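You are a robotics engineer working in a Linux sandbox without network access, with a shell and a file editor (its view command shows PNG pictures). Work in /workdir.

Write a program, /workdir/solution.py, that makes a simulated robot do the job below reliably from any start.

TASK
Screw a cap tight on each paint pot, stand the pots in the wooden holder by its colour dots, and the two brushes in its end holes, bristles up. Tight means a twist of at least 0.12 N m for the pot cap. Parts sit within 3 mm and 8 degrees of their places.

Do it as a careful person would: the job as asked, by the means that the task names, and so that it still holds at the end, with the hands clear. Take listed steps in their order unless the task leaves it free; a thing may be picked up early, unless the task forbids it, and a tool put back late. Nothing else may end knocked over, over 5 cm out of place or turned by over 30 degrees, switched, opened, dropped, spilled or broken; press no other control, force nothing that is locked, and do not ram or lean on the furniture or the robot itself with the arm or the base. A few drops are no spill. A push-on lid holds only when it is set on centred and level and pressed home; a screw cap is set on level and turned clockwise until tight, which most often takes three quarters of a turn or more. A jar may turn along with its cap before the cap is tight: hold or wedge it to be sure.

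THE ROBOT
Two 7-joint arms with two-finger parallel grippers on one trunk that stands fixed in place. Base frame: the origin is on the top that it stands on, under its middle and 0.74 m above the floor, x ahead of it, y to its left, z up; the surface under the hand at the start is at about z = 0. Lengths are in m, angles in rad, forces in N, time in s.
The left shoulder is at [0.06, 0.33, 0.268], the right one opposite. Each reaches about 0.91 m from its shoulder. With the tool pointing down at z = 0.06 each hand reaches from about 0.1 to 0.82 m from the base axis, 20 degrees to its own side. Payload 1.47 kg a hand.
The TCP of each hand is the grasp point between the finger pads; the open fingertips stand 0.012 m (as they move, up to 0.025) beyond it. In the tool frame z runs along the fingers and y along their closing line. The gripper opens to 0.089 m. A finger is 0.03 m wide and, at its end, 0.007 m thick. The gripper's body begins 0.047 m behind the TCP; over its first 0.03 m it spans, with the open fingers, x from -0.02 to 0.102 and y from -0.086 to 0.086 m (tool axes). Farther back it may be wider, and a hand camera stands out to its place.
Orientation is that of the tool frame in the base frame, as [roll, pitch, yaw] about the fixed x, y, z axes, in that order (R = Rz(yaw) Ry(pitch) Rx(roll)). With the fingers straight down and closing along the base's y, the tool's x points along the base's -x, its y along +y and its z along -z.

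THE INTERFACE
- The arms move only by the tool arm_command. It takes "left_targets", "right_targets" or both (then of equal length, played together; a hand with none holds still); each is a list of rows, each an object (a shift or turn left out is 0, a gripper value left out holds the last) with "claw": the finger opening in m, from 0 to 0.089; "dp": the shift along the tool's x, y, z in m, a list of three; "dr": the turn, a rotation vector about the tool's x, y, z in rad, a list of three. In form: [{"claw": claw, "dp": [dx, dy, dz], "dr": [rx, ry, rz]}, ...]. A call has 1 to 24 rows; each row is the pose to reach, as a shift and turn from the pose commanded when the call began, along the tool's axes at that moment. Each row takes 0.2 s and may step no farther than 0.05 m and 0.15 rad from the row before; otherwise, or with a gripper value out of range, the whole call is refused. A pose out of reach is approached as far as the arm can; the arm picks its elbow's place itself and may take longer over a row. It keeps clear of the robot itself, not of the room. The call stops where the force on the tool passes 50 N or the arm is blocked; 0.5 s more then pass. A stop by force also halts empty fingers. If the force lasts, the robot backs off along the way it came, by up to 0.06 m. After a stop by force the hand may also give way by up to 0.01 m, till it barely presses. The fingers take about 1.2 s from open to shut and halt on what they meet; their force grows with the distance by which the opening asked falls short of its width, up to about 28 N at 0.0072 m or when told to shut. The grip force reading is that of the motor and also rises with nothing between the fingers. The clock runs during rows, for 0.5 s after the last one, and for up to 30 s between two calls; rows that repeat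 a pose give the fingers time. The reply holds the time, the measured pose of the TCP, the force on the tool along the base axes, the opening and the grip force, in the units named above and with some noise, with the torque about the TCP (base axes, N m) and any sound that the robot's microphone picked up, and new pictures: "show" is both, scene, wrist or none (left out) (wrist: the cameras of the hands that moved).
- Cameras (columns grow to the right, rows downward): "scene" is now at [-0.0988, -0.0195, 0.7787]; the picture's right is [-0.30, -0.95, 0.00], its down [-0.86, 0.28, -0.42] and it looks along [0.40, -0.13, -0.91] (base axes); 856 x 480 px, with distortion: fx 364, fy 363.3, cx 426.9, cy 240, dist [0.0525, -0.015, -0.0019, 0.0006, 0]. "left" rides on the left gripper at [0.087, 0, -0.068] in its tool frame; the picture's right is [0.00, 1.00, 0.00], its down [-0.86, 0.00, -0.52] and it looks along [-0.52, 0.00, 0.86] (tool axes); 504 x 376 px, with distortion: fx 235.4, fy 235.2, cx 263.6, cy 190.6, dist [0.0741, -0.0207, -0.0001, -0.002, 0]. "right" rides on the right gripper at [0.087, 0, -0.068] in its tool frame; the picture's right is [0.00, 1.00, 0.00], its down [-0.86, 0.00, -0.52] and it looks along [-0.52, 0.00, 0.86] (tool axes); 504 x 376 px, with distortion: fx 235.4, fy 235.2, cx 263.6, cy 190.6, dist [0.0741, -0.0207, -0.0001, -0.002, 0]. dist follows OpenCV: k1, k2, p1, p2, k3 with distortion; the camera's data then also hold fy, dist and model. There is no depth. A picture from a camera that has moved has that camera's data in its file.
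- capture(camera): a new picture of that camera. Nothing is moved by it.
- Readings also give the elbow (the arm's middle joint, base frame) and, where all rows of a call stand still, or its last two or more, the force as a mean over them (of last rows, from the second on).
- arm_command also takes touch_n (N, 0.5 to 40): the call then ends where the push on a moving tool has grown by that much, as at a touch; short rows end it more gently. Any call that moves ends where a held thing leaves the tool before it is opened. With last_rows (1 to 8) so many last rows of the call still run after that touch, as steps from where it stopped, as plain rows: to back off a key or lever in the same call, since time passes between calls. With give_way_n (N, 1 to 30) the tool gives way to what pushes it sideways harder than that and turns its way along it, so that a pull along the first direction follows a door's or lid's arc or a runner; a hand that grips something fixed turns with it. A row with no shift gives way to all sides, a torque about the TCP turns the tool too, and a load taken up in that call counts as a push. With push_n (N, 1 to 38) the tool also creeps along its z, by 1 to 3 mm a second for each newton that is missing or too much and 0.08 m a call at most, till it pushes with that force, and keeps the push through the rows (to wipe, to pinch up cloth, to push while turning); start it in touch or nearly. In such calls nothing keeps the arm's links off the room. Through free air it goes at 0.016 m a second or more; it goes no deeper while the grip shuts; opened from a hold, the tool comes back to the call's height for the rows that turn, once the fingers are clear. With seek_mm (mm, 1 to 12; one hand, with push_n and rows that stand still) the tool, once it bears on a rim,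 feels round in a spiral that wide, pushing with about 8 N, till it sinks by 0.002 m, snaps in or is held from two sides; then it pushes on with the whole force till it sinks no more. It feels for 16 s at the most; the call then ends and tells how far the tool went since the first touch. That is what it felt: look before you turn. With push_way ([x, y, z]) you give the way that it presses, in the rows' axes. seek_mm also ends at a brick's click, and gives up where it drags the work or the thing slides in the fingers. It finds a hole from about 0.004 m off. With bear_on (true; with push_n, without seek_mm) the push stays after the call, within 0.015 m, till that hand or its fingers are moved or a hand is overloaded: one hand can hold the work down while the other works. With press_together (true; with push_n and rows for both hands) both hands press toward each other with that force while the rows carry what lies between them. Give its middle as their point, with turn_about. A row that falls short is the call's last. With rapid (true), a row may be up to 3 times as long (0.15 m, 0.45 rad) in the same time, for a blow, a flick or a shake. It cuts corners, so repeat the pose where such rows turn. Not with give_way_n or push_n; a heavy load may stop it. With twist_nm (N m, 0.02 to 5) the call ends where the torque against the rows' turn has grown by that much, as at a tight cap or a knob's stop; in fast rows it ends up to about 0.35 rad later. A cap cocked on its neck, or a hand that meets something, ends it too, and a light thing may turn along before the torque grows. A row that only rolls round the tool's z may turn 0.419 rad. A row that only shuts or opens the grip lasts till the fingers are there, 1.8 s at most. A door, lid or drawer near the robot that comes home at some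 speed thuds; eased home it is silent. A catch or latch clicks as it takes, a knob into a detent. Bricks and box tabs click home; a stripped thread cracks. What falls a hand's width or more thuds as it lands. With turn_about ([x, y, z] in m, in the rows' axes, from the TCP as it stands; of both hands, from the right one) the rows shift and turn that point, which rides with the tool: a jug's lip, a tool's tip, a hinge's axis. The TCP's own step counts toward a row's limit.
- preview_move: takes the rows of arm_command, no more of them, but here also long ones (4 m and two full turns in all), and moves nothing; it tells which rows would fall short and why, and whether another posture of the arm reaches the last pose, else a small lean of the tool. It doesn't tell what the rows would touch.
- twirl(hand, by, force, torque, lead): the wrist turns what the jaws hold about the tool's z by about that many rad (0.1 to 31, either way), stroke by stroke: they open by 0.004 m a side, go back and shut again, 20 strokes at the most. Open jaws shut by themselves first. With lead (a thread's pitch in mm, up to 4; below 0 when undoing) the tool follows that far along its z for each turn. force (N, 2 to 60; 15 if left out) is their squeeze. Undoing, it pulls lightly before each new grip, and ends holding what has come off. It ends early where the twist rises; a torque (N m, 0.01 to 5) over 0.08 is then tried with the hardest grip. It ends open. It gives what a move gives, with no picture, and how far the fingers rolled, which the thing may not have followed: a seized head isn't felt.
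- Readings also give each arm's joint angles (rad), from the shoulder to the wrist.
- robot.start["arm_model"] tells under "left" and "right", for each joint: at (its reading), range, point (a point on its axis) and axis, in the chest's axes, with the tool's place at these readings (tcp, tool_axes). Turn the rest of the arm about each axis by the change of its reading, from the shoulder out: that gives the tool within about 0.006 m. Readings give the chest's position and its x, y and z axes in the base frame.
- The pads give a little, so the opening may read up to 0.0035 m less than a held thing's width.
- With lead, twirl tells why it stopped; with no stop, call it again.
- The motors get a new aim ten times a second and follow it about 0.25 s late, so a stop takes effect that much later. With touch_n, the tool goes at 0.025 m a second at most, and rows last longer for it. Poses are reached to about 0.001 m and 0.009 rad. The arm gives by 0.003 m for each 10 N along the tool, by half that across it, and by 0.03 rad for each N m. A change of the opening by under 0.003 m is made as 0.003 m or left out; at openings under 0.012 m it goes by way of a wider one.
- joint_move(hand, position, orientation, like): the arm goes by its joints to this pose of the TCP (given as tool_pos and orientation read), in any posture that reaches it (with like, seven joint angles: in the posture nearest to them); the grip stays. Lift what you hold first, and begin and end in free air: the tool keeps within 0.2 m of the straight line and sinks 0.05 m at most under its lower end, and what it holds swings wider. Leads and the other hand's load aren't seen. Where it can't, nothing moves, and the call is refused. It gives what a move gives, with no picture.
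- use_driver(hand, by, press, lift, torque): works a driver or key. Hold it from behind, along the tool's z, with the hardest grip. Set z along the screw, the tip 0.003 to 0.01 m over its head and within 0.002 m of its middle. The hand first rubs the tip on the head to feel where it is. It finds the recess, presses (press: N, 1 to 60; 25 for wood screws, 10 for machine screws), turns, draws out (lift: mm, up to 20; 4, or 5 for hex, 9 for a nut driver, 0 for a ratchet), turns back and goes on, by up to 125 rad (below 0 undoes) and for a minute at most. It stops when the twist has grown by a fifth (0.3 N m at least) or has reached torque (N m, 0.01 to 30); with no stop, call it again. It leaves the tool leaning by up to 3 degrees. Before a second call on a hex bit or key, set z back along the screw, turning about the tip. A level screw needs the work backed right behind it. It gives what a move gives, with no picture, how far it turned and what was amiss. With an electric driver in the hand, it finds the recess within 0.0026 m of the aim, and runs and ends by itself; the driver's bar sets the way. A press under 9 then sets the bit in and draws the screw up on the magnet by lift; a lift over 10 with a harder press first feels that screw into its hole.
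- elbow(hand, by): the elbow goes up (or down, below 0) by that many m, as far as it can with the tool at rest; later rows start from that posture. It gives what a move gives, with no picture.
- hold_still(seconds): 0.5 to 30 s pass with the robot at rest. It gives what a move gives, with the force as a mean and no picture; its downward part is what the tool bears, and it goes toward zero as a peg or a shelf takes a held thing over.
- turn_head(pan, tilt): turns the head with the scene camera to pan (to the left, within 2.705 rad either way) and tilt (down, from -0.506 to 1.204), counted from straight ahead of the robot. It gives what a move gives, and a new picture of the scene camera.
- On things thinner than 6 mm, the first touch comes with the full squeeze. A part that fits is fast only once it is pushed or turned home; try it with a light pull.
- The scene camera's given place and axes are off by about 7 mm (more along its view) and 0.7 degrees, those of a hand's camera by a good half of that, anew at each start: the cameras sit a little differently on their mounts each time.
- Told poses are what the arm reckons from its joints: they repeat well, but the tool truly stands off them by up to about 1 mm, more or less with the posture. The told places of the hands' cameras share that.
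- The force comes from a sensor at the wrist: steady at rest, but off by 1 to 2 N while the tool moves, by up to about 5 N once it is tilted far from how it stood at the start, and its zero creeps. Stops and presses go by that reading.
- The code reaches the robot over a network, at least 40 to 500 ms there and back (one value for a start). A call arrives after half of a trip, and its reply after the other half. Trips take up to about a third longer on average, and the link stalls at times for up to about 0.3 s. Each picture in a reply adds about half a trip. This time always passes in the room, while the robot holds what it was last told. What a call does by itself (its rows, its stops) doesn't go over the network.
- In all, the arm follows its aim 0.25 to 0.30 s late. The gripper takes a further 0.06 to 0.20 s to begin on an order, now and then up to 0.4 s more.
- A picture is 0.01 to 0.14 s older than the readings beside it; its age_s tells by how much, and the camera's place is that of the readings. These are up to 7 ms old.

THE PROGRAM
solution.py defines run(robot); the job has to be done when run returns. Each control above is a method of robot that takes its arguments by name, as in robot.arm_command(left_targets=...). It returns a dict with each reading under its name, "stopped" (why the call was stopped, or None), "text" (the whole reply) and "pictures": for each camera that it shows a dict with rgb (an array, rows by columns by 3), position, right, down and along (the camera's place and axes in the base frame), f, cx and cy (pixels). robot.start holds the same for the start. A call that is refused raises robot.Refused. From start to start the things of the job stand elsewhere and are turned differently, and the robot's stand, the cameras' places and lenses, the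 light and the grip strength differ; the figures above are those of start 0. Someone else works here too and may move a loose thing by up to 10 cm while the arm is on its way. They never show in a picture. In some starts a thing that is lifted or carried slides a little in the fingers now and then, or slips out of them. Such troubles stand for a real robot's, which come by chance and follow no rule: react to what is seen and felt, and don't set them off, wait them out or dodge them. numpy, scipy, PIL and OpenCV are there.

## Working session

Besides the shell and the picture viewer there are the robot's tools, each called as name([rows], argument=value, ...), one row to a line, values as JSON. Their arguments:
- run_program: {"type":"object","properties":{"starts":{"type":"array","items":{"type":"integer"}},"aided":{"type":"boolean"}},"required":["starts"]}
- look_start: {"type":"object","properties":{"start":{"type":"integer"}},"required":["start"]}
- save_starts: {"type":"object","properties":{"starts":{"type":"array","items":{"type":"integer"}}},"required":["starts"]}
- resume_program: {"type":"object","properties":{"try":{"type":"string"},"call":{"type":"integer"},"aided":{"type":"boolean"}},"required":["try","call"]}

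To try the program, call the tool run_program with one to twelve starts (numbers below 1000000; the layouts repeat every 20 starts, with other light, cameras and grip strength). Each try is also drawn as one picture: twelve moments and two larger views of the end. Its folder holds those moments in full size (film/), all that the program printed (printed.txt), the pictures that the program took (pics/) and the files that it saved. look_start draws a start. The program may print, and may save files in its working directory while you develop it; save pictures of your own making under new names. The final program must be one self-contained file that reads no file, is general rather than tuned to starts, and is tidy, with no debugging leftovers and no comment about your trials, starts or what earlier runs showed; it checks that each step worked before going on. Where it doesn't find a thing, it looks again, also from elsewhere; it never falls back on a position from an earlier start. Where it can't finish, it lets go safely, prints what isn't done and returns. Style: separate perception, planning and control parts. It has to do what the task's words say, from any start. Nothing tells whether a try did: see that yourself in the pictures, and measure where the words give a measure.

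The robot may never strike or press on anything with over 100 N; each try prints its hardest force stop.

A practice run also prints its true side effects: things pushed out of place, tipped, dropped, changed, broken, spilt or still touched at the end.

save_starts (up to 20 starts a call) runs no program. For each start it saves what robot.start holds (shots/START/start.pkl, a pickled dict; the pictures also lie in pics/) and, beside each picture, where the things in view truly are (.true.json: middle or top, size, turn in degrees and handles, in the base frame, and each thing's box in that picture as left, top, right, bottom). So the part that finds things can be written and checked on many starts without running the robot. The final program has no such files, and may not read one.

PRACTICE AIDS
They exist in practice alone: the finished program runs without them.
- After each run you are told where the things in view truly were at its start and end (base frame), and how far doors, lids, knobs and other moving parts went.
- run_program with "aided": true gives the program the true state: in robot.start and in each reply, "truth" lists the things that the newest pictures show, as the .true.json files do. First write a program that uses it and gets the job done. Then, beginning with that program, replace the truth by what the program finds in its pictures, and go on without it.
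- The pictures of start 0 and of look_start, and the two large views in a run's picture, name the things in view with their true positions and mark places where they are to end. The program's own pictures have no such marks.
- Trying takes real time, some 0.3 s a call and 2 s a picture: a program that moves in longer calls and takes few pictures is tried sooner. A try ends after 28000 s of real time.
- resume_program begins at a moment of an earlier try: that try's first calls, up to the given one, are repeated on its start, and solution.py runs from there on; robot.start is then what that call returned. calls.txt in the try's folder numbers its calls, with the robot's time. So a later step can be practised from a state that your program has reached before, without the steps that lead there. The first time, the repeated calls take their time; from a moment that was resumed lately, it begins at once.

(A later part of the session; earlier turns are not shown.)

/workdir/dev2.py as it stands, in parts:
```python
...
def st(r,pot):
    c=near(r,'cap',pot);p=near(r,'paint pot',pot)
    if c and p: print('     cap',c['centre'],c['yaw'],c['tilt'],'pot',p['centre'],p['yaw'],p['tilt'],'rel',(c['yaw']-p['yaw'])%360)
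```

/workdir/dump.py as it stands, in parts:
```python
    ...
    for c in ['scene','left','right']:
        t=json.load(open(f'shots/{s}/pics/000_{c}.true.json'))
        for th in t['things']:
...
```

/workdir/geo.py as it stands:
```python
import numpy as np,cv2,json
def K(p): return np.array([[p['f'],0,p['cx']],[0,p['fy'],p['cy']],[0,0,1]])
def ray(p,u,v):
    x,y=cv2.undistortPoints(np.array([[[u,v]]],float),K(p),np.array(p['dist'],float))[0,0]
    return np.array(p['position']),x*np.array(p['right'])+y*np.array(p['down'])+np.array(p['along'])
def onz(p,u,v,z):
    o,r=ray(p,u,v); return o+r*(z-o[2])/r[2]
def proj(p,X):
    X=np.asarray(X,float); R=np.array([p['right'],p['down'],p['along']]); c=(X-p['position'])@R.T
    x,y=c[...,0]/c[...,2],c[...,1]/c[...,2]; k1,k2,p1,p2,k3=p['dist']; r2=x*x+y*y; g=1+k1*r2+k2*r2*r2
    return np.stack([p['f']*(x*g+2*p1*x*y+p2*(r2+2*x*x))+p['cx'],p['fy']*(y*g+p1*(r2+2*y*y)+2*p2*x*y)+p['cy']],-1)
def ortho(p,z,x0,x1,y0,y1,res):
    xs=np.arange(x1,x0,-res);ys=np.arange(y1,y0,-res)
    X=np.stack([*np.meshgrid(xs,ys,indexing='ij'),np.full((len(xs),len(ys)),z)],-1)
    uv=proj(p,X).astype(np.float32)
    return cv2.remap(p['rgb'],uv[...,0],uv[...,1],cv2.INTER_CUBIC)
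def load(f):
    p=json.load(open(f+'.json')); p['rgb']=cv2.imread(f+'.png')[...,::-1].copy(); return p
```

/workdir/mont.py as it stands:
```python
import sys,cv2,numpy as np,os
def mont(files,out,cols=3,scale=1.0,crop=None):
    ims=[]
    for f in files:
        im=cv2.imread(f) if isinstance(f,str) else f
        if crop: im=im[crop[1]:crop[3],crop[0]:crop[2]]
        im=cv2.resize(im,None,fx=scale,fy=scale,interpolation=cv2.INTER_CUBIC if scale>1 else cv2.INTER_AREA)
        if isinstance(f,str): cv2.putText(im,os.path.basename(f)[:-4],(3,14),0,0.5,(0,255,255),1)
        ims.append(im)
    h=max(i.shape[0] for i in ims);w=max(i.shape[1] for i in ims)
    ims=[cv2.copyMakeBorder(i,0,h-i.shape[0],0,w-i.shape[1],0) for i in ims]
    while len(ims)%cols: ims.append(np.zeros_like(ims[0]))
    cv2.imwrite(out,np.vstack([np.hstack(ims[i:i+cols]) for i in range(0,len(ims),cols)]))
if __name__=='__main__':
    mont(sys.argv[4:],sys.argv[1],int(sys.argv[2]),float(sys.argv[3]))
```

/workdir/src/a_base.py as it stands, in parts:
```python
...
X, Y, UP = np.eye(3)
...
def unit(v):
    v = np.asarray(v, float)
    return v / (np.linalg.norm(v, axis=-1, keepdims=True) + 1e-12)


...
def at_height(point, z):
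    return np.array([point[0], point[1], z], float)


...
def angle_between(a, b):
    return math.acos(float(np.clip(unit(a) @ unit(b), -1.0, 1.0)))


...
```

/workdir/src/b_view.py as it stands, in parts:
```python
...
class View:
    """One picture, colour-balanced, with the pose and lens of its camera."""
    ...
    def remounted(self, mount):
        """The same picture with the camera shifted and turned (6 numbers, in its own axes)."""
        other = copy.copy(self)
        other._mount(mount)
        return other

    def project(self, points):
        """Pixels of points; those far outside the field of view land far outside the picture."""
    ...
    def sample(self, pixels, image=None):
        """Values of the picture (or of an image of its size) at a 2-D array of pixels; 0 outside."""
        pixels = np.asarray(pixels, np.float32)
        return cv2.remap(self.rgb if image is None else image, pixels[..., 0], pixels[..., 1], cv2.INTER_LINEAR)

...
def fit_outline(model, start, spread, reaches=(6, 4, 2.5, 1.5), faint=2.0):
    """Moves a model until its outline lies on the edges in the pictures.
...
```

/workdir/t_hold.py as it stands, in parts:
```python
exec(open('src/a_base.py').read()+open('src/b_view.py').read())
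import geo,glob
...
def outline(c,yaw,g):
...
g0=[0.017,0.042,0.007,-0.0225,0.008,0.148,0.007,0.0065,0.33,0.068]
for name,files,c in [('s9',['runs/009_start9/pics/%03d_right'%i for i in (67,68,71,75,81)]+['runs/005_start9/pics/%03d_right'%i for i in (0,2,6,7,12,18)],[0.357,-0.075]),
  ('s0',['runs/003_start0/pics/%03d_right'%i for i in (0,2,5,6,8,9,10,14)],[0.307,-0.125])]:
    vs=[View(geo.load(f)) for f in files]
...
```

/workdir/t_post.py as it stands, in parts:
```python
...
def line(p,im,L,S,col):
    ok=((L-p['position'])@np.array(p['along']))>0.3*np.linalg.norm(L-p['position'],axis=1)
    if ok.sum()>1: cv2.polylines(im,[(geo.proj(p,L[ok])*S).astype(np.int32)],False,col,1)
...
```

View /workdir/view/m.png

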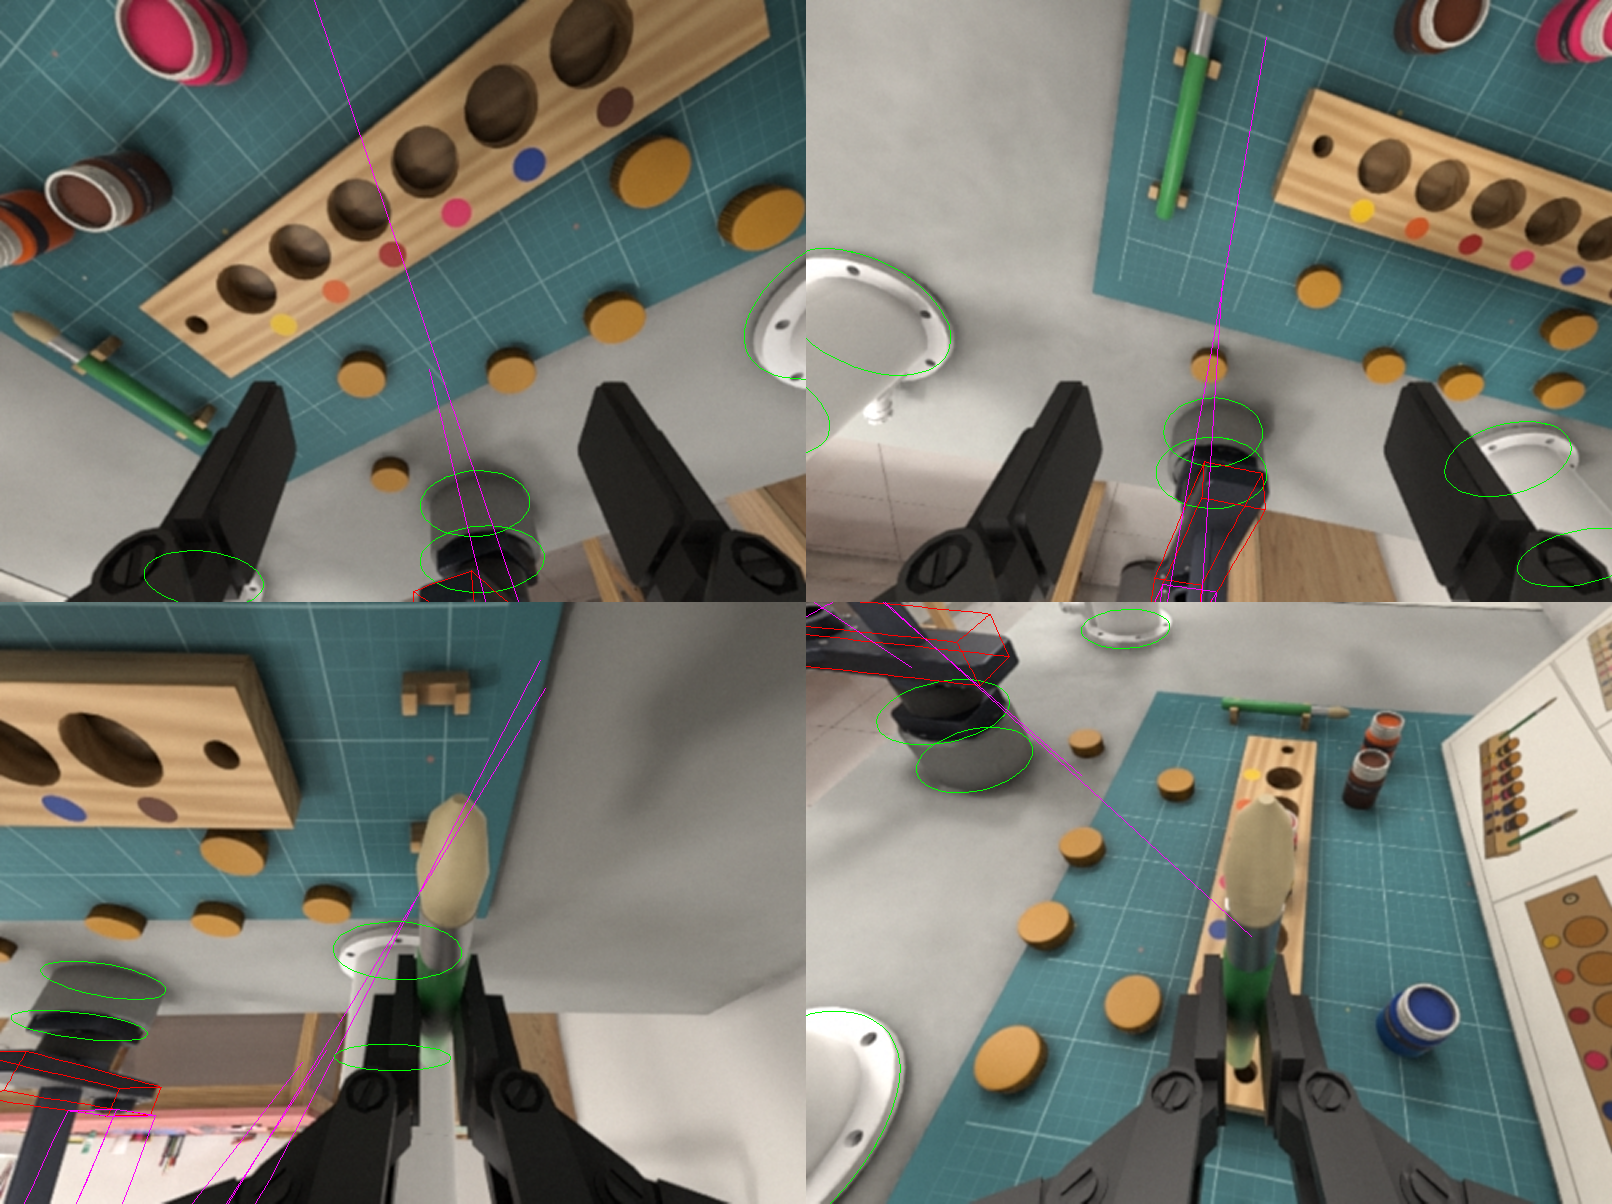

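```bash
cd /workdir && python3 - <<'E'
import cv2
from mont import mont
def crop(f,x,y,w,h,S): return cv2.resize(cv2.imread(f)[y:y+h,x:x+w],None,fx=S,fy=S,interpolation=cv2.INTER_CUBIC)
ims=[crop('runs/010_start0/pics/016_right.png',215,175,125,125,4),
crop('runs/010_start0/pics/005_right.png',0,60,125,125,4),
crop('runs/009_start9/pics/067_right.png',200,180,125,125,4),
crop('runs/003_start0/pics/010_right.png',140,150,250,100,2),
crop('runs/010_start0/pics/060_left.png',180,70,165,165,3),
crop('runs/009_start9/pics/069_left.png',180,100,165,165,3),
]
mont(ims,'view/m.png',3)
E
cat runs/008_start9/solution.py; cut -c1-190 runs/008_start9/printed.txt | head -50
```

```text
import sys; sys.path.insert(0,'/workdir')
from dev2 import *
def run(robot):
    g=Rig(robot); R=g.right; L=g.left; pot=np.array([0.459,-0.109])
    R0=hand(np.pi/2)
    z=0.0732
    R.aR=R0; R.ap=np.array([*pot,z])
    for s in range(4):
        R.go([*pot,z-0.004],R0,tag='press')
        R.go([*pot,z-0.0052],Rz(-2.5)@R0,astep=0.14,tag='turn',show='wrist'); st(g.r,pot)
        z=R.p[2]
        R.go([*pot,z],tag='ease')
        R.grip(0.044)
        R.send([(R.ap,Rz(2.5*(i+1)/7)@R.aR) for i in range(7)],tag='back')
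        R.grip(0.0)
    for d in [0.0005]*4+[-0.0005]*4+[0.002,-0.002]:
        L.go(L.ap+[d,0,0],tag='small')
    print(robot.preview_move(left_targets=[{'dp':[0,0,0.1]},{'dp':[0,0,0.1],'dr':[0,0,-1.5]},{'dp':[0,0,0.1],'dr':[0,0,3]}]))
    Rs=hand(np.pi/2,-np.radians(80))
    L.jmove([0.27,0.08,0.2],Rs,like=[0.5,0.3,0,2.6,2.2,1.5,0])
    L.go([0.27,0.05,0.135],Rs,claw=0.06,show='both')
press r t19.3 [ 0.4599 -0.1088  0.073 ] e [0.9 0.2 3.8] [-0. -1. -2.] F [-2.0, -1.1, 7.8] M [-0.03, 0.1, 0.01] w 0.0345 23.7 q [ 0.59  0.21 -0.08  2.28  0.03  0.65 -1.08]
turn  r t23.5 [ 0.4605 -0.1084  0.0719] e [1.5 0.6 3.9] [ 7. -6.  4.] F [-0.4, 0.4, 7.2] M [-0.05, -0.05, 0.02] w 0.0345 23.9 q [ 0.84  0.22 -0.34  2.29  0.12  0.65  1.34]
     cap [0.461, -0.108, 0.052] 66.0 0 pot [0.461, -0.108, 0.031] -94.0 0 rel 160.0
ease  r t25.1 [ 0.46   -0.1092  0.0718] e [ 1.  -0.2 -0.1] [ 3. -0.  2.] F [-0.4, 0.1, 0.2] M [0.0, -0.03, 0.0] w 0.0345 24.2 q [ 0.84  0.22 -0.34  2.28  0.12  0.65  1.34]
grip  r t26.2 [ 0.46   -0.1093  0.0717] e [ 1.  -0.3 -0.2] [ 3. -0.  2.] F [-0.2, 0.0, -0.1] M [0.0, -0.02, 0.0] w 0.0436 0.0 q [ 0.84  0.22 -0.34  2.28  0.12  0.65  1.34]
back  r t28.2 [ 0.4599 -0.11    0.0719] e [ 0.9 -1.   0. ] [ 0. -0.  1.] F [0.1, 0.3, -0.1] M [-0.05, 0.01, 0.0] w 0.0436 0.0 q [ 0.56  0.21 -0.06  2.29  0.02  0.65 -1.08]
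grip  r t29.4 [ 0.4597 -0.1098  0.072 ] e [ 0.7 -0.8  0.1] [ 0. -0.  0.] F [0.0, 0.1, 0.1] M [-0.01, 0.03, 0.0] w 0.0341 23.8 q [ 0.56  0.2  -0.06  2.29  0.02  0.65 -1.08]
press r t30.2 [ 0.4607 -0.1093  0.072 ] e [ 1.7 -0.3  4.1] [ 0. -2.  0.] F [-1.5, -0.8, 7.4] M [-0.08, 0.16, 0.01] w 0.0341 23.8 q [ 0.56  0.21 -0.06  2.28  0.02  0.65 -1.08]
turn  r t34.4 [ 0.462  -0.1081  0.0709] e [3.  0.9 4.2] [ 4. -4.  1.] F [-0.4, -0.8, 8.6] M [-0.09, 0.01, 0.01] w 0.0341 23.9 q [ 0.89  0.23 -0.39  2.28  0.15  0.65  1.32]
     cap [0.463, -0.108, 0.051] -78.0 0 pot [0.463, -0.108, 0.031] -101.0 0 rel 23.0
ease  r t35.2 [ 0.4603 -0.1088  0.071 ] e [1.3 0.2 0.1] [4. 1. 1.] F [0.2, 0.0, 1.5] M [0.04, -0.06, 0.01] w 0.0341 24.4 q [ 0.89  0.23 -0.39  2.28  0.15  0.65  1.32]
grip  r t36.4 [ 0.4594 -0.1096  0.0709] e [ 0.4 -0.6  0. ] [3. 3. 1.] F [0.0, 0.0, -0.1] M [0.0, 0.01, 0.0] w 0.0439 0.1 q [ 0.89  0.22 -0.39  2.28  0.14  0.65  1.32]
back  r t38.4 [ 0.4594 -0.1093  0.0705] e [ 0.4 -0.3 -0.4] [ 2. -0.  5.] F [0.1, 0.0, 0.0] M [-0.01, 0.03, 0.0] w 0.0439 0.1 q [ 0.55  0.21 -0.04  2.29  0.02  0.65 -1.08]
grip  r t39.5 [ 0.4595 -0.1095  0.0706] e [ 0.5 -0.5 -0.3] [ 2. -0.  5.] F [-0.4, 0.0, 0.0] M [-0.01, -0.03, 0.0] w 0.0345 23.3 q [ 0.55  0.21 -0.04  2.29  0.02  0.65 -1.08]
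press r t40.3 [ 0.4607 -0.1087  0.0706] e [1.7 0.3 3.7] [ 2. -0.  5.] F [-2.1, -1.0, 7.5] M [-0.09, 0.09, 0.0] w 0.0345 24.3 q [ 0.54  0.21 -0.04  2.28  0.02  0.65 -1.08]
turn  r t44.5 [ 0.4613 -0.1091  0.0692] e [ 2.3 -0.1  3.5] [ 1. -6.  0.] F [-0.1, -1.0, 6.4] M [-0.09, 0.01, 0.02] w 0.0345 24.1 q [ 0.89  0.23 -0.39  2.28  0.14  0.64  1.33]
     cap [0.461, -0.109, 0.05] 139.0 0 pot [0.461, -0.109, 0.031] -106.0 0 rel 245.0
ease  r t45.3 [ 0.4601 -0.1091  0.0693] e [ 1.1 -0.1  0.1] [ 1. -3.  0.] F [0.5, 0.1, 2.6] M [-0.07, -0.06, 0.01] w 0.0345 24.3 q [ 0.89  0.23 -0.38  2.28  0.14  0.65  1.33]
grip  r t46.5 [ 0.4595 -0.1092  0.0685] e [ 0.5 -0.2 -0.7] [ 1. -3.  0.] F [-0.2, 0.2, -0.2] M [-0.03, -0.02, 0.0] w 0.0436 0.1 q [ 0.89  0.23 -0.38  2.29  0.14  0.64  1.33]
back  r t48.5 [ 0.4595 -0.1093  0.0689] e [ 0.5 -0.3 -0.3] [ 2. -2.  3.] F [-0.1, -0.1, 0.1] M [0.02, -0.01, -0.01] w 0.0436 0.1 q [ 0.59  0.21 -0.09  2.29  0.04  0.64 -1.1 ]
grip  r t49.9 [ 0.4595 -0.1094  0.0689] e [ 0.5 -0.4 -0.3] [ 3. -1.  2.] F [-0.3, 0.0, 0.2] M [0.0, -0.02, 0.0] w 0.0341 24.6 q [ 0.59  0.21 -0.09  2.29  0.04  0.64 -1.09]
press r t50.6 [ 0.4605 -0.1088  0.0688] e [1.5 0.2 3.6] [ 3. -2.  2.] F [-1.9, -1.0, 7.7] M [-0.05, 0.11, 0.0] w 0.0341 23.4 q [ 0.59  0.22 -0.09  2.28  0.04  0.64 -1.09]
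turn  r t54.9 [ 0.462  -0.1085  0.0681] e [3.  0.5 4.1] [ 3. -9.  1.] F [0.4, 0.1, 6.8] M [-0.09, -0.02, 0.03] w 0.0341 23.9 q [ 0.93  0.24 -0.42  2.28  0.16  0.64  1.31]
     cap [0.463, -0.109, 0.049] -5.0 1 pot [0.463, -0.109, 0.031] -150.0 1 rel 145.0
ease  r t55.7 [ 0.4597 -0.1092  0.0682] e [ 0.7 -0.2  0.1] [ 1. -1. -3.] F [-0.2, 0.2, 0.3] M [-0.02, -0.03, -0.01] w 0.0341 23.9 q [ 0.93  0.23 -0.42  2.29  0.16  0.65  1.32]
grip  r t56.7 [ 0.4596 -0.1093  0.0681] e [ 0.6 -0.3  0. ] [ 1. -1. -3.] F [-0.2, 0.1, -0.2] M [-0.02, -0.02, -0.01] w 0.0439 0.1 q [ 0.93  0.24 -0.42  2.29  0.16  0.65  1.32]
back  r t58.7 [ 0.4593 -0.1096  0.0678] e [ 0.3 -0.6 -0.3] [-2. -4.  7.] F [-0.2, 0.1, -0.1] M [-0.02, -0.03, 0.0] w 0.0439 0.1 q [ 0.56  0.21 -0.06  2.29  0.02  0.64 -1.09]
grip  r t60.1 [ 0.46   -0.1091  0.068 ] e [ 1.  -0.1 -0.1] [ 0. -4.  3.] F [-0.2, 0.3, 0.0] M [-0.05, -0.02, -0.01] w 0.0341 23.6 q [ 0.56  0.22 -0.06  2.29  0.02  0.64 -1.08]
small l t61.6 [0.3307 0.3297 0.3003] e [-0.5  0.  -0.1] [0. 0. 0.] F [-0.1, 0.1, 0.0] M [-0.02, 0.0, 0.0] w 0.0888 0.1 q [ 0.51 -0.79 -0.35  2.44 -0.25  1.46 -2.86]
small l t62.4 [0.3307 0.3297 0.3004] e [-1.  0.  0.] [0. 0. 0.] F [0.0, 0.1, 0.0] M [-0.02, 0.0, 0.0] w 0.0888 0.0 q [ 0.51 -0.79 -0.35  2.44 -0.25  1.46 -2.86]
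small l t63.2 [0.3319 0.3295 0.3003] e [-0.3 -0.2 -0.1] [0. 0. 0.] F [-0.1, 0.2, 0.1] M [-0.03, -0.01, 0.0] w 0.0888 0.0 q [ 0.51 -0.78 -0.35  2.44 -0.25  1.46 -2.86]
small l t64.0 [0.3318 0.3295 0.3003] e [-0.9 -0.2 -0.1] [0. 0. 0.] F [-0.1, 0.2, 0.1] M [-0.03, -0.02, 0.01] w 0.0888 0.2 q [ 0.51 -0.78 -0.35  2.44 -0.25  1.46 -2.86]
small l t64.8 [0.3318 0.3295 0.3003] e [-0.4 -0.2 -0.1] [0. 0. 0.] F [-0.1, 0.2, 0.2] M [-0.04, -0.01, 0.01] w 0.0888 0.0 q [ 0.51 -0.78 -0.35  2.44 -0.25  1.46 -2.86]
small l t65.5 [0.3307 0.3297 0.3003] e [-1.   0.  -0.1] [0. 0. 0.] F [0.0, 0.1, 0.1] M [-0.02, 0.0, 0.0] w 0.0888 0.2 q [ 0.51 -0.79 -0.35  2.44 -0.25  1.46 -2.86]
small l t66.3 [0.3307 0.3297 0.3003] e [-0.5  0.  -0.1] [0. 0. 0.] F [-0.1, 0.2, 0.0] M [-0.03, -0.01, 0.0] w 0.0888 0.1 q [ 0.51 -0.79 -0.35  2.44 -0.25  1.46 -2.86]
small l t67.1 [0.3296 0.3296 0.3002] e [-1.1 -0.1 -0.2] [0. 0. 0.] F [0.0, 0.3, 0.0] M [-0.04, 0.0, 0.0] w 0.0888 0.0 q [ 0.51 -0.79 -0.35  2.44 -0.25  1.46 -2.86]
small l t67.9 [0.3319 0.3298 0.3   ] e [-0.8  0.1 -0.4] [0. 0. 0.] F [0.0, 0.1, -0.1] M [-0.01, 0.0, 0.0] w 0.0888 0.1 q [ 0.51 -0.78 -0.35  2.44 -0.25  1.46 -2.86]
small l t68.7 [0.3302 0.3297 0.3001] e [-0.5  0.  -0.3] [0. 0. 0.] F [0.0, 0.3, 0.0] M [-0.05, 0.0, 0.0] w 0.0888 0.1 q [ 0.51 -0.79 -0.35  2.44 -0.25  1.46 -2.86]
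{'stopped': None, 'text': 'left hand would fall short: row 3 (row 3: joint 2, 7 at its end (1 is at the shoulder); short by 0.001 m and 1.798 rad; another posture of the arm reaches the last
jmove l t73.3 [0.2699 0.0798 0.1997] e [-0.1 -0.2 -0.3] [-2. -2.  4.] F [0.5, -0.2, -0.2] M [-0.01, -0.01, -0.08] w 0.0888 0.1 q [ 0.21 -0.44 -0.1   3.03  1.56  1.32  0.56]
   TEXT []
      l t74.3 [0.2694 0.0499 0.1347] e [-0.6 -0.1 -0.3] [-4. -2. -0.] F [0.3, 0.0, -0.4] M [-0.04, -0.01, -0.05] w 0.0601 0.1 q [ 0.3  -0.04 -0.04  2.94  1.78  1.34  0.24]
```

View /workdir/view/m.png

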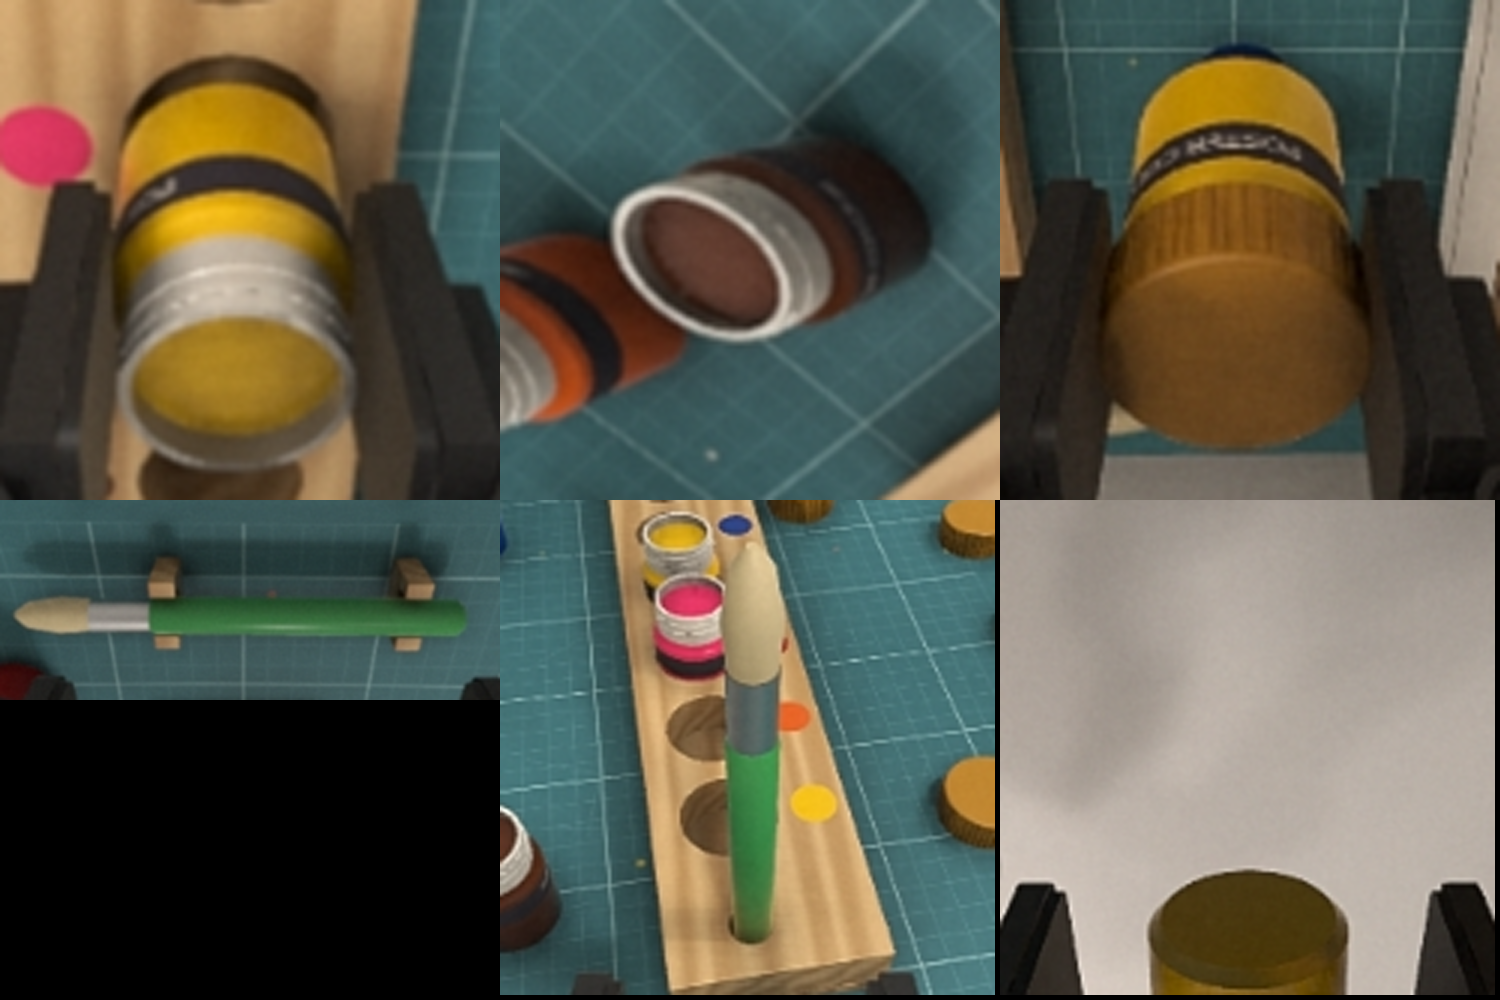

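```bash
cd /workdir && cat > t_prof.py <<'E'
exec(open('src/a_base.py').read()+open('src/b_view.py').read())
import geo,glob,json,pickle
src=open('t_hold.py').read()
exec(src[src.index('DOTS='):src.index('for name,files')])
np.set_printoptions(precision=2,suppress=True,linewidth=200)
g0=[0.0168,0.042,0.007,-0.0225,0.008,0.148,0.007,0.0065,0.33,0.068]
def calib(files,c):
    vs=[View(geo.load(f)) for f in files]
    def model(x):
        o=outline(np.r_[x[6:8],0.033],x[8],g0); return [(v.remounted(x[:6]),o) for v in vs]
    f=fit_outline(model,np.r_[np.zeros(6),c,0],np.r_[[0.003]*3,[0.006]*3,0.0004,0.0004,0.002],(14,10,7,5,3,2,1.5))
    print(f.values*1e3,f.support,f.error); return f.values[:6]
M={}
M['0r']=calib(['runs/003_start0/pics/%03d_right'%i for i in (0,2,5,6,8,9,10,14)]+['runs/010_start0/pics/%03d_right'%i for i in (5,6,7,9,14)],[0.307,-0.125])
M['9r']=calib(['runs/009_start9/pics/%03d_right'%i for i in (67,68,71,75,81)]+['runs/005_start9/pics/%03d_right'%i for i in (0,2,6,7,12,18)],[0.357,-0.075])
M['2r']=calib([f[:-4] for f in sorted(glob.glob('runs/010_start2/pics/*right.png'))[:6]],[0.357,-0.025])
pickle.dump(M,open('mounts.pkl','wb'))
# unwrap: for a body with known axis, draw the picture on the plane through the axis that faces the camera, plus near generator
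def gen(v,foot,axis,r,h0,h1):
    hs=np.arange(h0,h1,0.0001); e=v.pos-foot; e=unit(e-(e@axis)*axis); s=np.cross(axis,e)
    a=np.linspace(-1.2,1.2,200)
    P=foot+hs[::-1,None,None]*axis+r*(np.cos(a)[None,:,None]*e+np.sin(a)[None,:,None]*s)
    im=np.clip(v.sample(v.project(P))*1.2,0,255).astype(np.uint8)[...,::-1].copy()
    for k in range(int(h0*1000),int(h1*1000)):
        y=int((h1-k/1000)/0.0001); cv2.line(im,(0,y),(14 if k%5==0 else 6,y),(0,255,255),1)
        if k%5==0: cv2.putText(im,str(k),(16,y+4),0,0.4,(0,255,255),1)
    return im
from mont import mont
ims=[]
v=View(geo.load('runs/010_start0/pics/009_right'),M['0r'])
for r in (0.016,0.014): ims.append(gen(v,np.array([0.409,-0.159,0.009]),UP,r,-0.004,0.055))
v=View(geo.load('runs/010_start0/pics/017_right'),M['0r'])
for r in (0.016,0.014): ims.append(gen(v,np.array([0.409,-0.091,0.009]),UP,r,-0.004,0.055))
v=View(geo.load('runs/009_start9/pics/067_right'),M['9r'])
for r in (0.016,0.017): ims.append(gen(v,np.array([0.4591,-0.1101,0.1232]),UP,r,-0.004,0.055))
v=View(geo.load('runs/003_start0/pics/010_right'),M['0r'])
foot=np.array([0.308-0.071,-0.36,0.0246]);e=v.pos-foot;e=unit(e-(e@X)*X);s=np.cross(X,e)
hs=np.arange(-0.004,0.146,0.0001);ws=np.arange(-0.01,0.01,0.0001)
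im=np.clip(v.sample(v.project(foot+hs[None,:,None]*X+ws[:,None,None]*s))*1.3,0,255).astype(np.uint8)[...,::-1].copy()
for k in range(0,146):
    x=(k+4)*10; cv2.line(im,(x,0),(x,14 if k%5==0 else 6),(0,255,255),1)
    if k%10==0: cv2.putText(im,str(k),(x,26),0,0.4,(0,255,255),1)
mont(ims,'view/a.png',6); a=cv2.imread('view/a.png'); mont([a,im],'view/m.png',1)
E
python3 t_prof.py
```

```text
[  -5.     -0.7    -2.36   -1.8    -1.26    1.95  306.62 -124.64   -0.85] 0.9529812606473594 0.33539827666692373
[  1.71  -3.09  -6.04   0.41  -6.69   1.12 357.2  -75.55   0.7 ] 0.8863757317722193 0.31265433852849306
[ -0.55  -4.05  -5.03  -1.71   0.65   0.78 355.26 -25.53   1.21] 0.95370831259333 0.39044873494237936
```

View /workdir/view/m.png

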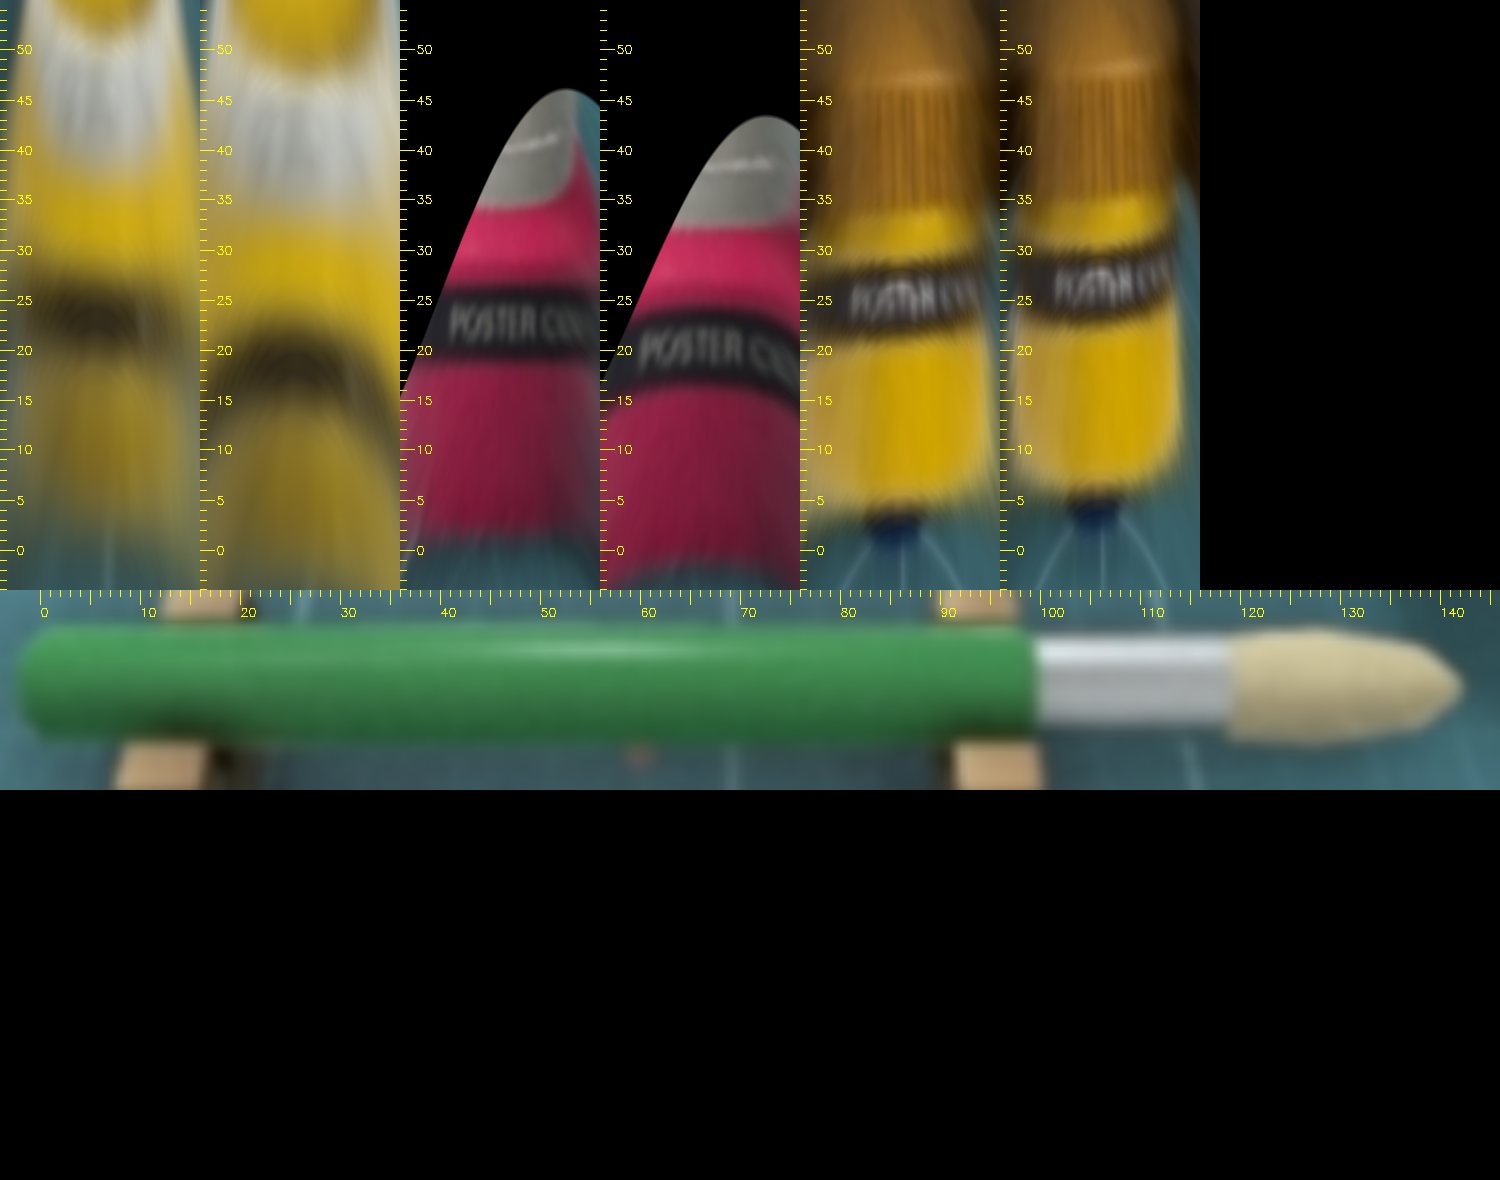

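```bash
cd /workdir && cat > t_stats.py <<'E'
exec(open('src/a_base.py').read()+open('src/b_view.py').read())
import geo,glob,json,pickle
import matplotlib; matplotlib.use('Agg'); import matplotlib.pyplot as plt
T=pickle.load(open('truth20.pkl','rb'))
names=['orange','brown','pink','yellow','blue','red']
D={}
def add(k,rgb): D.setdefault(k,[]).append(rgb.reshape(-1,3))
for s in range(20):
    ys=sorted([x['centre'][1] for x in T[s] if x['name']=='paint pot'],reverse=True)
    for cam in ('left','right','scene'):
        f=f'shots/{s}/pics/000_{cam}'; v=View(geo.load(f)); tt=json.load(open(f+'.true.json'))['things']
        for x in tt:
            b=np.array(x['box'],float); c=np.array(x['centre'])
            if b[0]<2 or b[1]<2 or b[2]>v.rgb.shape[1]-3 or b[3]>v.rgb.shape[0]-3: continue
            off=(b[:2]+b[2:])/2-v.project(c)
            a=np.linspace(0,6.28,12)[:,None]; ring=np.cos(a)*X+np.sin(a)*Y
            e=unit(at_height(v.pos-c,0))
            if x['name']=='pot cap': add('cap',v.sample((v.project(c+0.0065*UP+0.008*ring)+off)[None]))
            if x['name']=='paint pot':
                n=names[ys.index(c[1])]
                add(n,v.sample((v.project(c+0.017*UP+0.003*ring-0.002*e)+off)[None]))
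                if angle_between(v.pos-c,UP)>0.45: add(n+'_side',v.sample((v.project(c-0.011*UP+0.016*e+0.002*ring[:,:1]*np.cross(e,UP))+off)[None]))
            if 'brush' in x['name']: add('green',v.sample((v.project(c+np.linspace(-0.05,0.01,12)[:,None]*X)+off)[None]))
for k,l in D.items():
    a=np.concatenate(l).astype(np.float32)
    hsv=cv2.cvtColor(a[None]/255,cv2.COLOR_RGB2HSV)[0]; h=hsv[:,0].copy(); h[h>300]-=360
    ok=hsv[:,1]>0.15
    print(f'{k:12s}',len(a),'h',np.percentile(h[ok],[3,10,50,90,97]).round(),'s',np.percentile(hsv[ok,1],[3,10,50,90,97]).round(2),'v',np.percentile(hsv[ok,2]*255,[3,10,50,90,97]).round())
E
python3 t_stats.py 2>&1 | tail -20
```

```text
Traceback (most recent call last):
  File "/workdir/t_stats.py", line 3, in <module>
    import matplotlib; matplotlib.use('Agg'); import matplotlib.pyplot as plt
    ^^^^^^^^^^^^^^^^^
ModuleNotFoundError: No module named 'matplotlib'
```

```bash
cd /workdir && sed -i '/matplotlib/d' t_stats.py && python3 t_stats.py 2>&1 | tail -20; python3 - <<'E'
exec(open('/workdir/src/a_base.py').read()+open('/workdir/src/b_view.py').read())
import geo
from mont import mont
ims=[]
for s in (1,5,8,11,14,16,17,19,2):
    v=View(geo.load(f'/workdir/shots/{s}/pics/000_scene'))
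    xs=np.arange(0.62,0.05,-0.0014);ys=np.arange(0.33,-0.43,-0.0014)
    P=np.stack([*np.meshgrid(xs,ys,indexing='ij'),np.full((len(xs),len(ys)),0.02)],-1)
    ims.append(np.clip(v.sample(v.project(P))*1.15,0,255).astype(np.uint8)[...,::-1])
mont(ims,'/workdir/view/m.png',3)
E
```

```text
Traceback (most recent call last):
  File "/workdir/t_stats.py", line 12, in <module>
    b=np.array(x['box'],float); c=np.array(x['centre'])
               ~^^^^^^^
KeyError: 'box'
```

View /workdir/view/m.png

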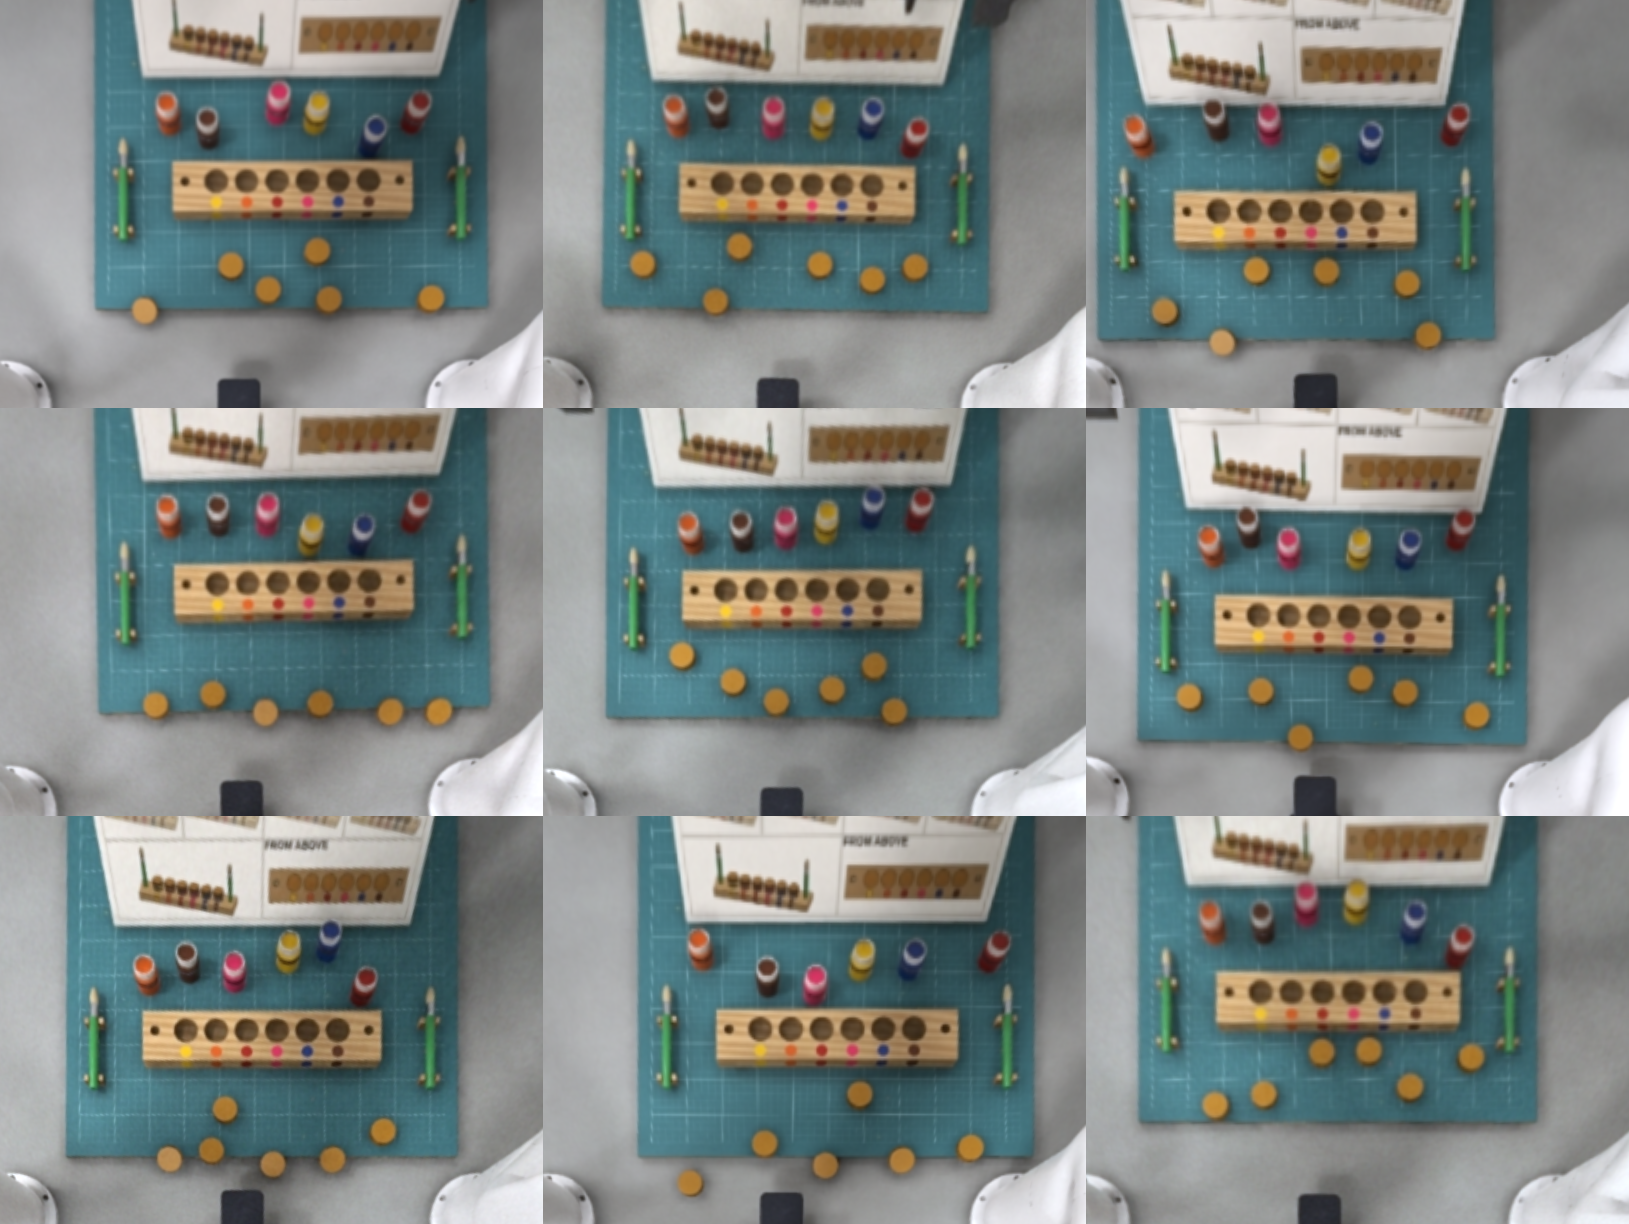

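```bash
cd /workdir && sed -i "s/            b=np.array(x\['box'\],float)/            if 'box' not in x: continue\n            b=np.array(x['box'],float)/" t_stats.py && python3 t_stats.py 2>&1 | tail -20; python3 - <<'E'
exec(open('/workdir/src/a_base.py').read()+open('/workdir/src/b_view.py').read())
import geo
def st(f,pts):
    v=View(geo.load('/workdir/runs/'+f))
    for n,(x,y) in pts.items():
        c=v.rgb[y-1:y+2,x-1:x+2].mean((0,1)); h=cv2.cvtColor(c[None,None]/255,cv2.COLOR_RGB2HSV)[0,0]
        print(f[-12:],n,c.round(),'h%.0f s%.2f v%.0f'%(h[0],h[1],h[2]*255))
st('009_start9/pics/067_right',{'captop':(260,265),'capside':(260,235),'body':(260,202),'finger':(215,250)})
st('009_start9/pics/081_right',{'captop glare':(258,268),'capside':(258,235)})
st('003_start0/pics/014_right',{'cap':(240,85),'capglare':(440,75),'wood':(345,295),'wood2':(400,290),'woodside':(330,250),'green':(100,240),'bristle':(112,318),'ferrule':(108,295)})
st('010_start0/pics/042_right',{'bristle':(283,160),'ferrule':(277,215),'green':(276,240),'butt':(271,280),'wood':(285,305),'table':(60,180)})
st('010_start0/pics/016_right',{'socket':(275,55),'socket2':(275,150),'wood':(240,110),'neck':(272,240),'band':(275,217),'pinkside':(430,120),'blueside':(380,275),'capside':(35,150)})
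st('010_start0/pics/005_right',{'brownside':(100,105),'brownpaint':(52,120),'brownsh':(82,128),'orangeside':(35,135),'neck':(75,122)})
E
```

```text
yellow       696 h [43. 44. 45. 47. 48.] s [0.73 0.78 0.83 0.88 0.9 ] v [141. 147. 159. 192. 209.]
yellow_side  588 h [45. 45. 47. 48. 49.] s [0.58 0.64 0.76 0.93 0.95] v [ 72.  80. 100. 113. 117.]
orange       576 h [17. 18. 19. 20. 20.] s [0.73 0.77 0.81 0.84 0.85] v [158. 164. 179. 194. 201.]
pink         720 h [-19. -19. -17. -15. -15.] s [0.68 0.7  0.74 0.76 0.77] v [144. 150. 175. 218. 239.]
pink_side    684 h [-23. -21. -19. -17. -16.] s [0.56 0.62 0.7  0.78 0.79] v [ 69.  76.  95. 119. 127.]
blue         636 h [225. 225. 226. 228. 228.] s [0.53 0.57 0.62 0.65 0.66] v [ 74.  78.  88. 112. 118.]
blue_side    456 h [214. 216. 218. 220. 221.] s [0.72 0.75 0.81 0.9  0.91] v [41. 46. 55. 62. 70.]
brown        684 h [13. 14. 16. 18. 18.] s [0.4  0.44 0.52 0.57 0.59] v [ 63.  66.  78.  97. 105.]
red          552 h [0. 1. 2. 3. 4.] s [0.65 0.67 0.7  0.77 0.79] v [ 86.  90. 102. 126. 144.]
orange_side  408 h [16. 16. 18. 19. 19.] s [0.45 0.56 0.68 0.77 0.81] v [ 65.  68.  89. 111. 123.]
red_side     384 h [-4. -3. -0.  2.  2.] s [0.55 0.61 0.71 0.84 0.87] v [46. 50. 61. 70. 77.]
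brown_side   588 h [  7.  11.  16.  24. 188.] s [0.17 0.19 0.32 0.51 0.55] v [24. 26. 33. 43. 47.]
green        708 h [129. 131. 133. 136. 137.] s [0.41 0.44 0.49 0.52 0.53] v [100. 109. 128. 153. 162.]
cap          1644 h [33. 34. 35. 36. 37.] s [0.53 0.6  0.72 0.75 0.76] v [130. 135. 149. 167. 181.]
cs/067_right captop [97. 69. 31.] h35 s0.68 v97
cs/067_right capside [116.  79.  24.] h36 s0.79 v116
cs/067_right body [166. 131.   4.] h47 s0.98 v166
cs/067_right finger [30. 30. 28.] h49 s0.09 v30
cs/081_right captop glare [122. 106.  87.] h32 s0.29 v122
cs/081_right capside [82. 59. 20.] h38 s0.76 v82
cs/014_right cap [156. 109.  42.] h35 s0.73 v156
cs/014_right capglare [184. 143.  97.] h32 s0.47 v184
cs/014_right wood [21. 21. 21.] h348 s0.03 v21
cs/014_right wood2 [188. 144. 109.] h26 s0.42 v188
cs/014_right woodside [30. 31. 31.] h173 s0.04 v31
cs/014_right green [47. 89. 52.] h127 s0.47 v89
cs/014_right bristle [164. 149. 117.] h41 s0.29 v164
cs/014_right ferrule [ 80. 117.  81.] h122 s0.32 v117
cs/042_right bristle [112. 108.  85.] h51 s0.24 v112
cs/042_right ferrule [39. 51. 50.] h176 s0.23 v51
cs/042_right green [20. 49. 26.] h133 s0.59 v49
cs/042_right butt [72. 89. 65.] h102 s0.27 v89
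cs/042_right wood [90. 76. 55.] h37 s0.39 v90
cs/042_right table [144. 152. 153.] h187 s0.06 v153
cs/016_right socket [94. 74. 55.] h29 s0.42 v94
cs/016_right socket2 [95. 75. 53.] h32 s0.44 v95
cs/016_right wood [163. 133.  95.] h34 s0.42 v163
cs/016_right neck [151. 146. 138.] h37 s0.09 v151
cs/016_right band [40. 35. 37.] h337 s0.12 v40
cs/016_right pinkside [60. 60. 60.] h290 s0.01 v60
cs/016_right blueside [11. 33. 73.] h219 s0.85 v73
cs/016_right capside [55. 42. 19.] h38 s0.66 v55
cs/005_right brownside [21. 21. 21.] h109 s0.01 v21
cs/005_right brownpaint [85. 57. 47.] h16 s0.45 v85
cs/005_right brownsh [81. 72. 66.] h26 s0.18 v81
cs/005_right orangeside [67. 45. 37.] h17 s0.45 v67
cs/005_right neck [97. 99. 95.] h85 s0.04 v99
```

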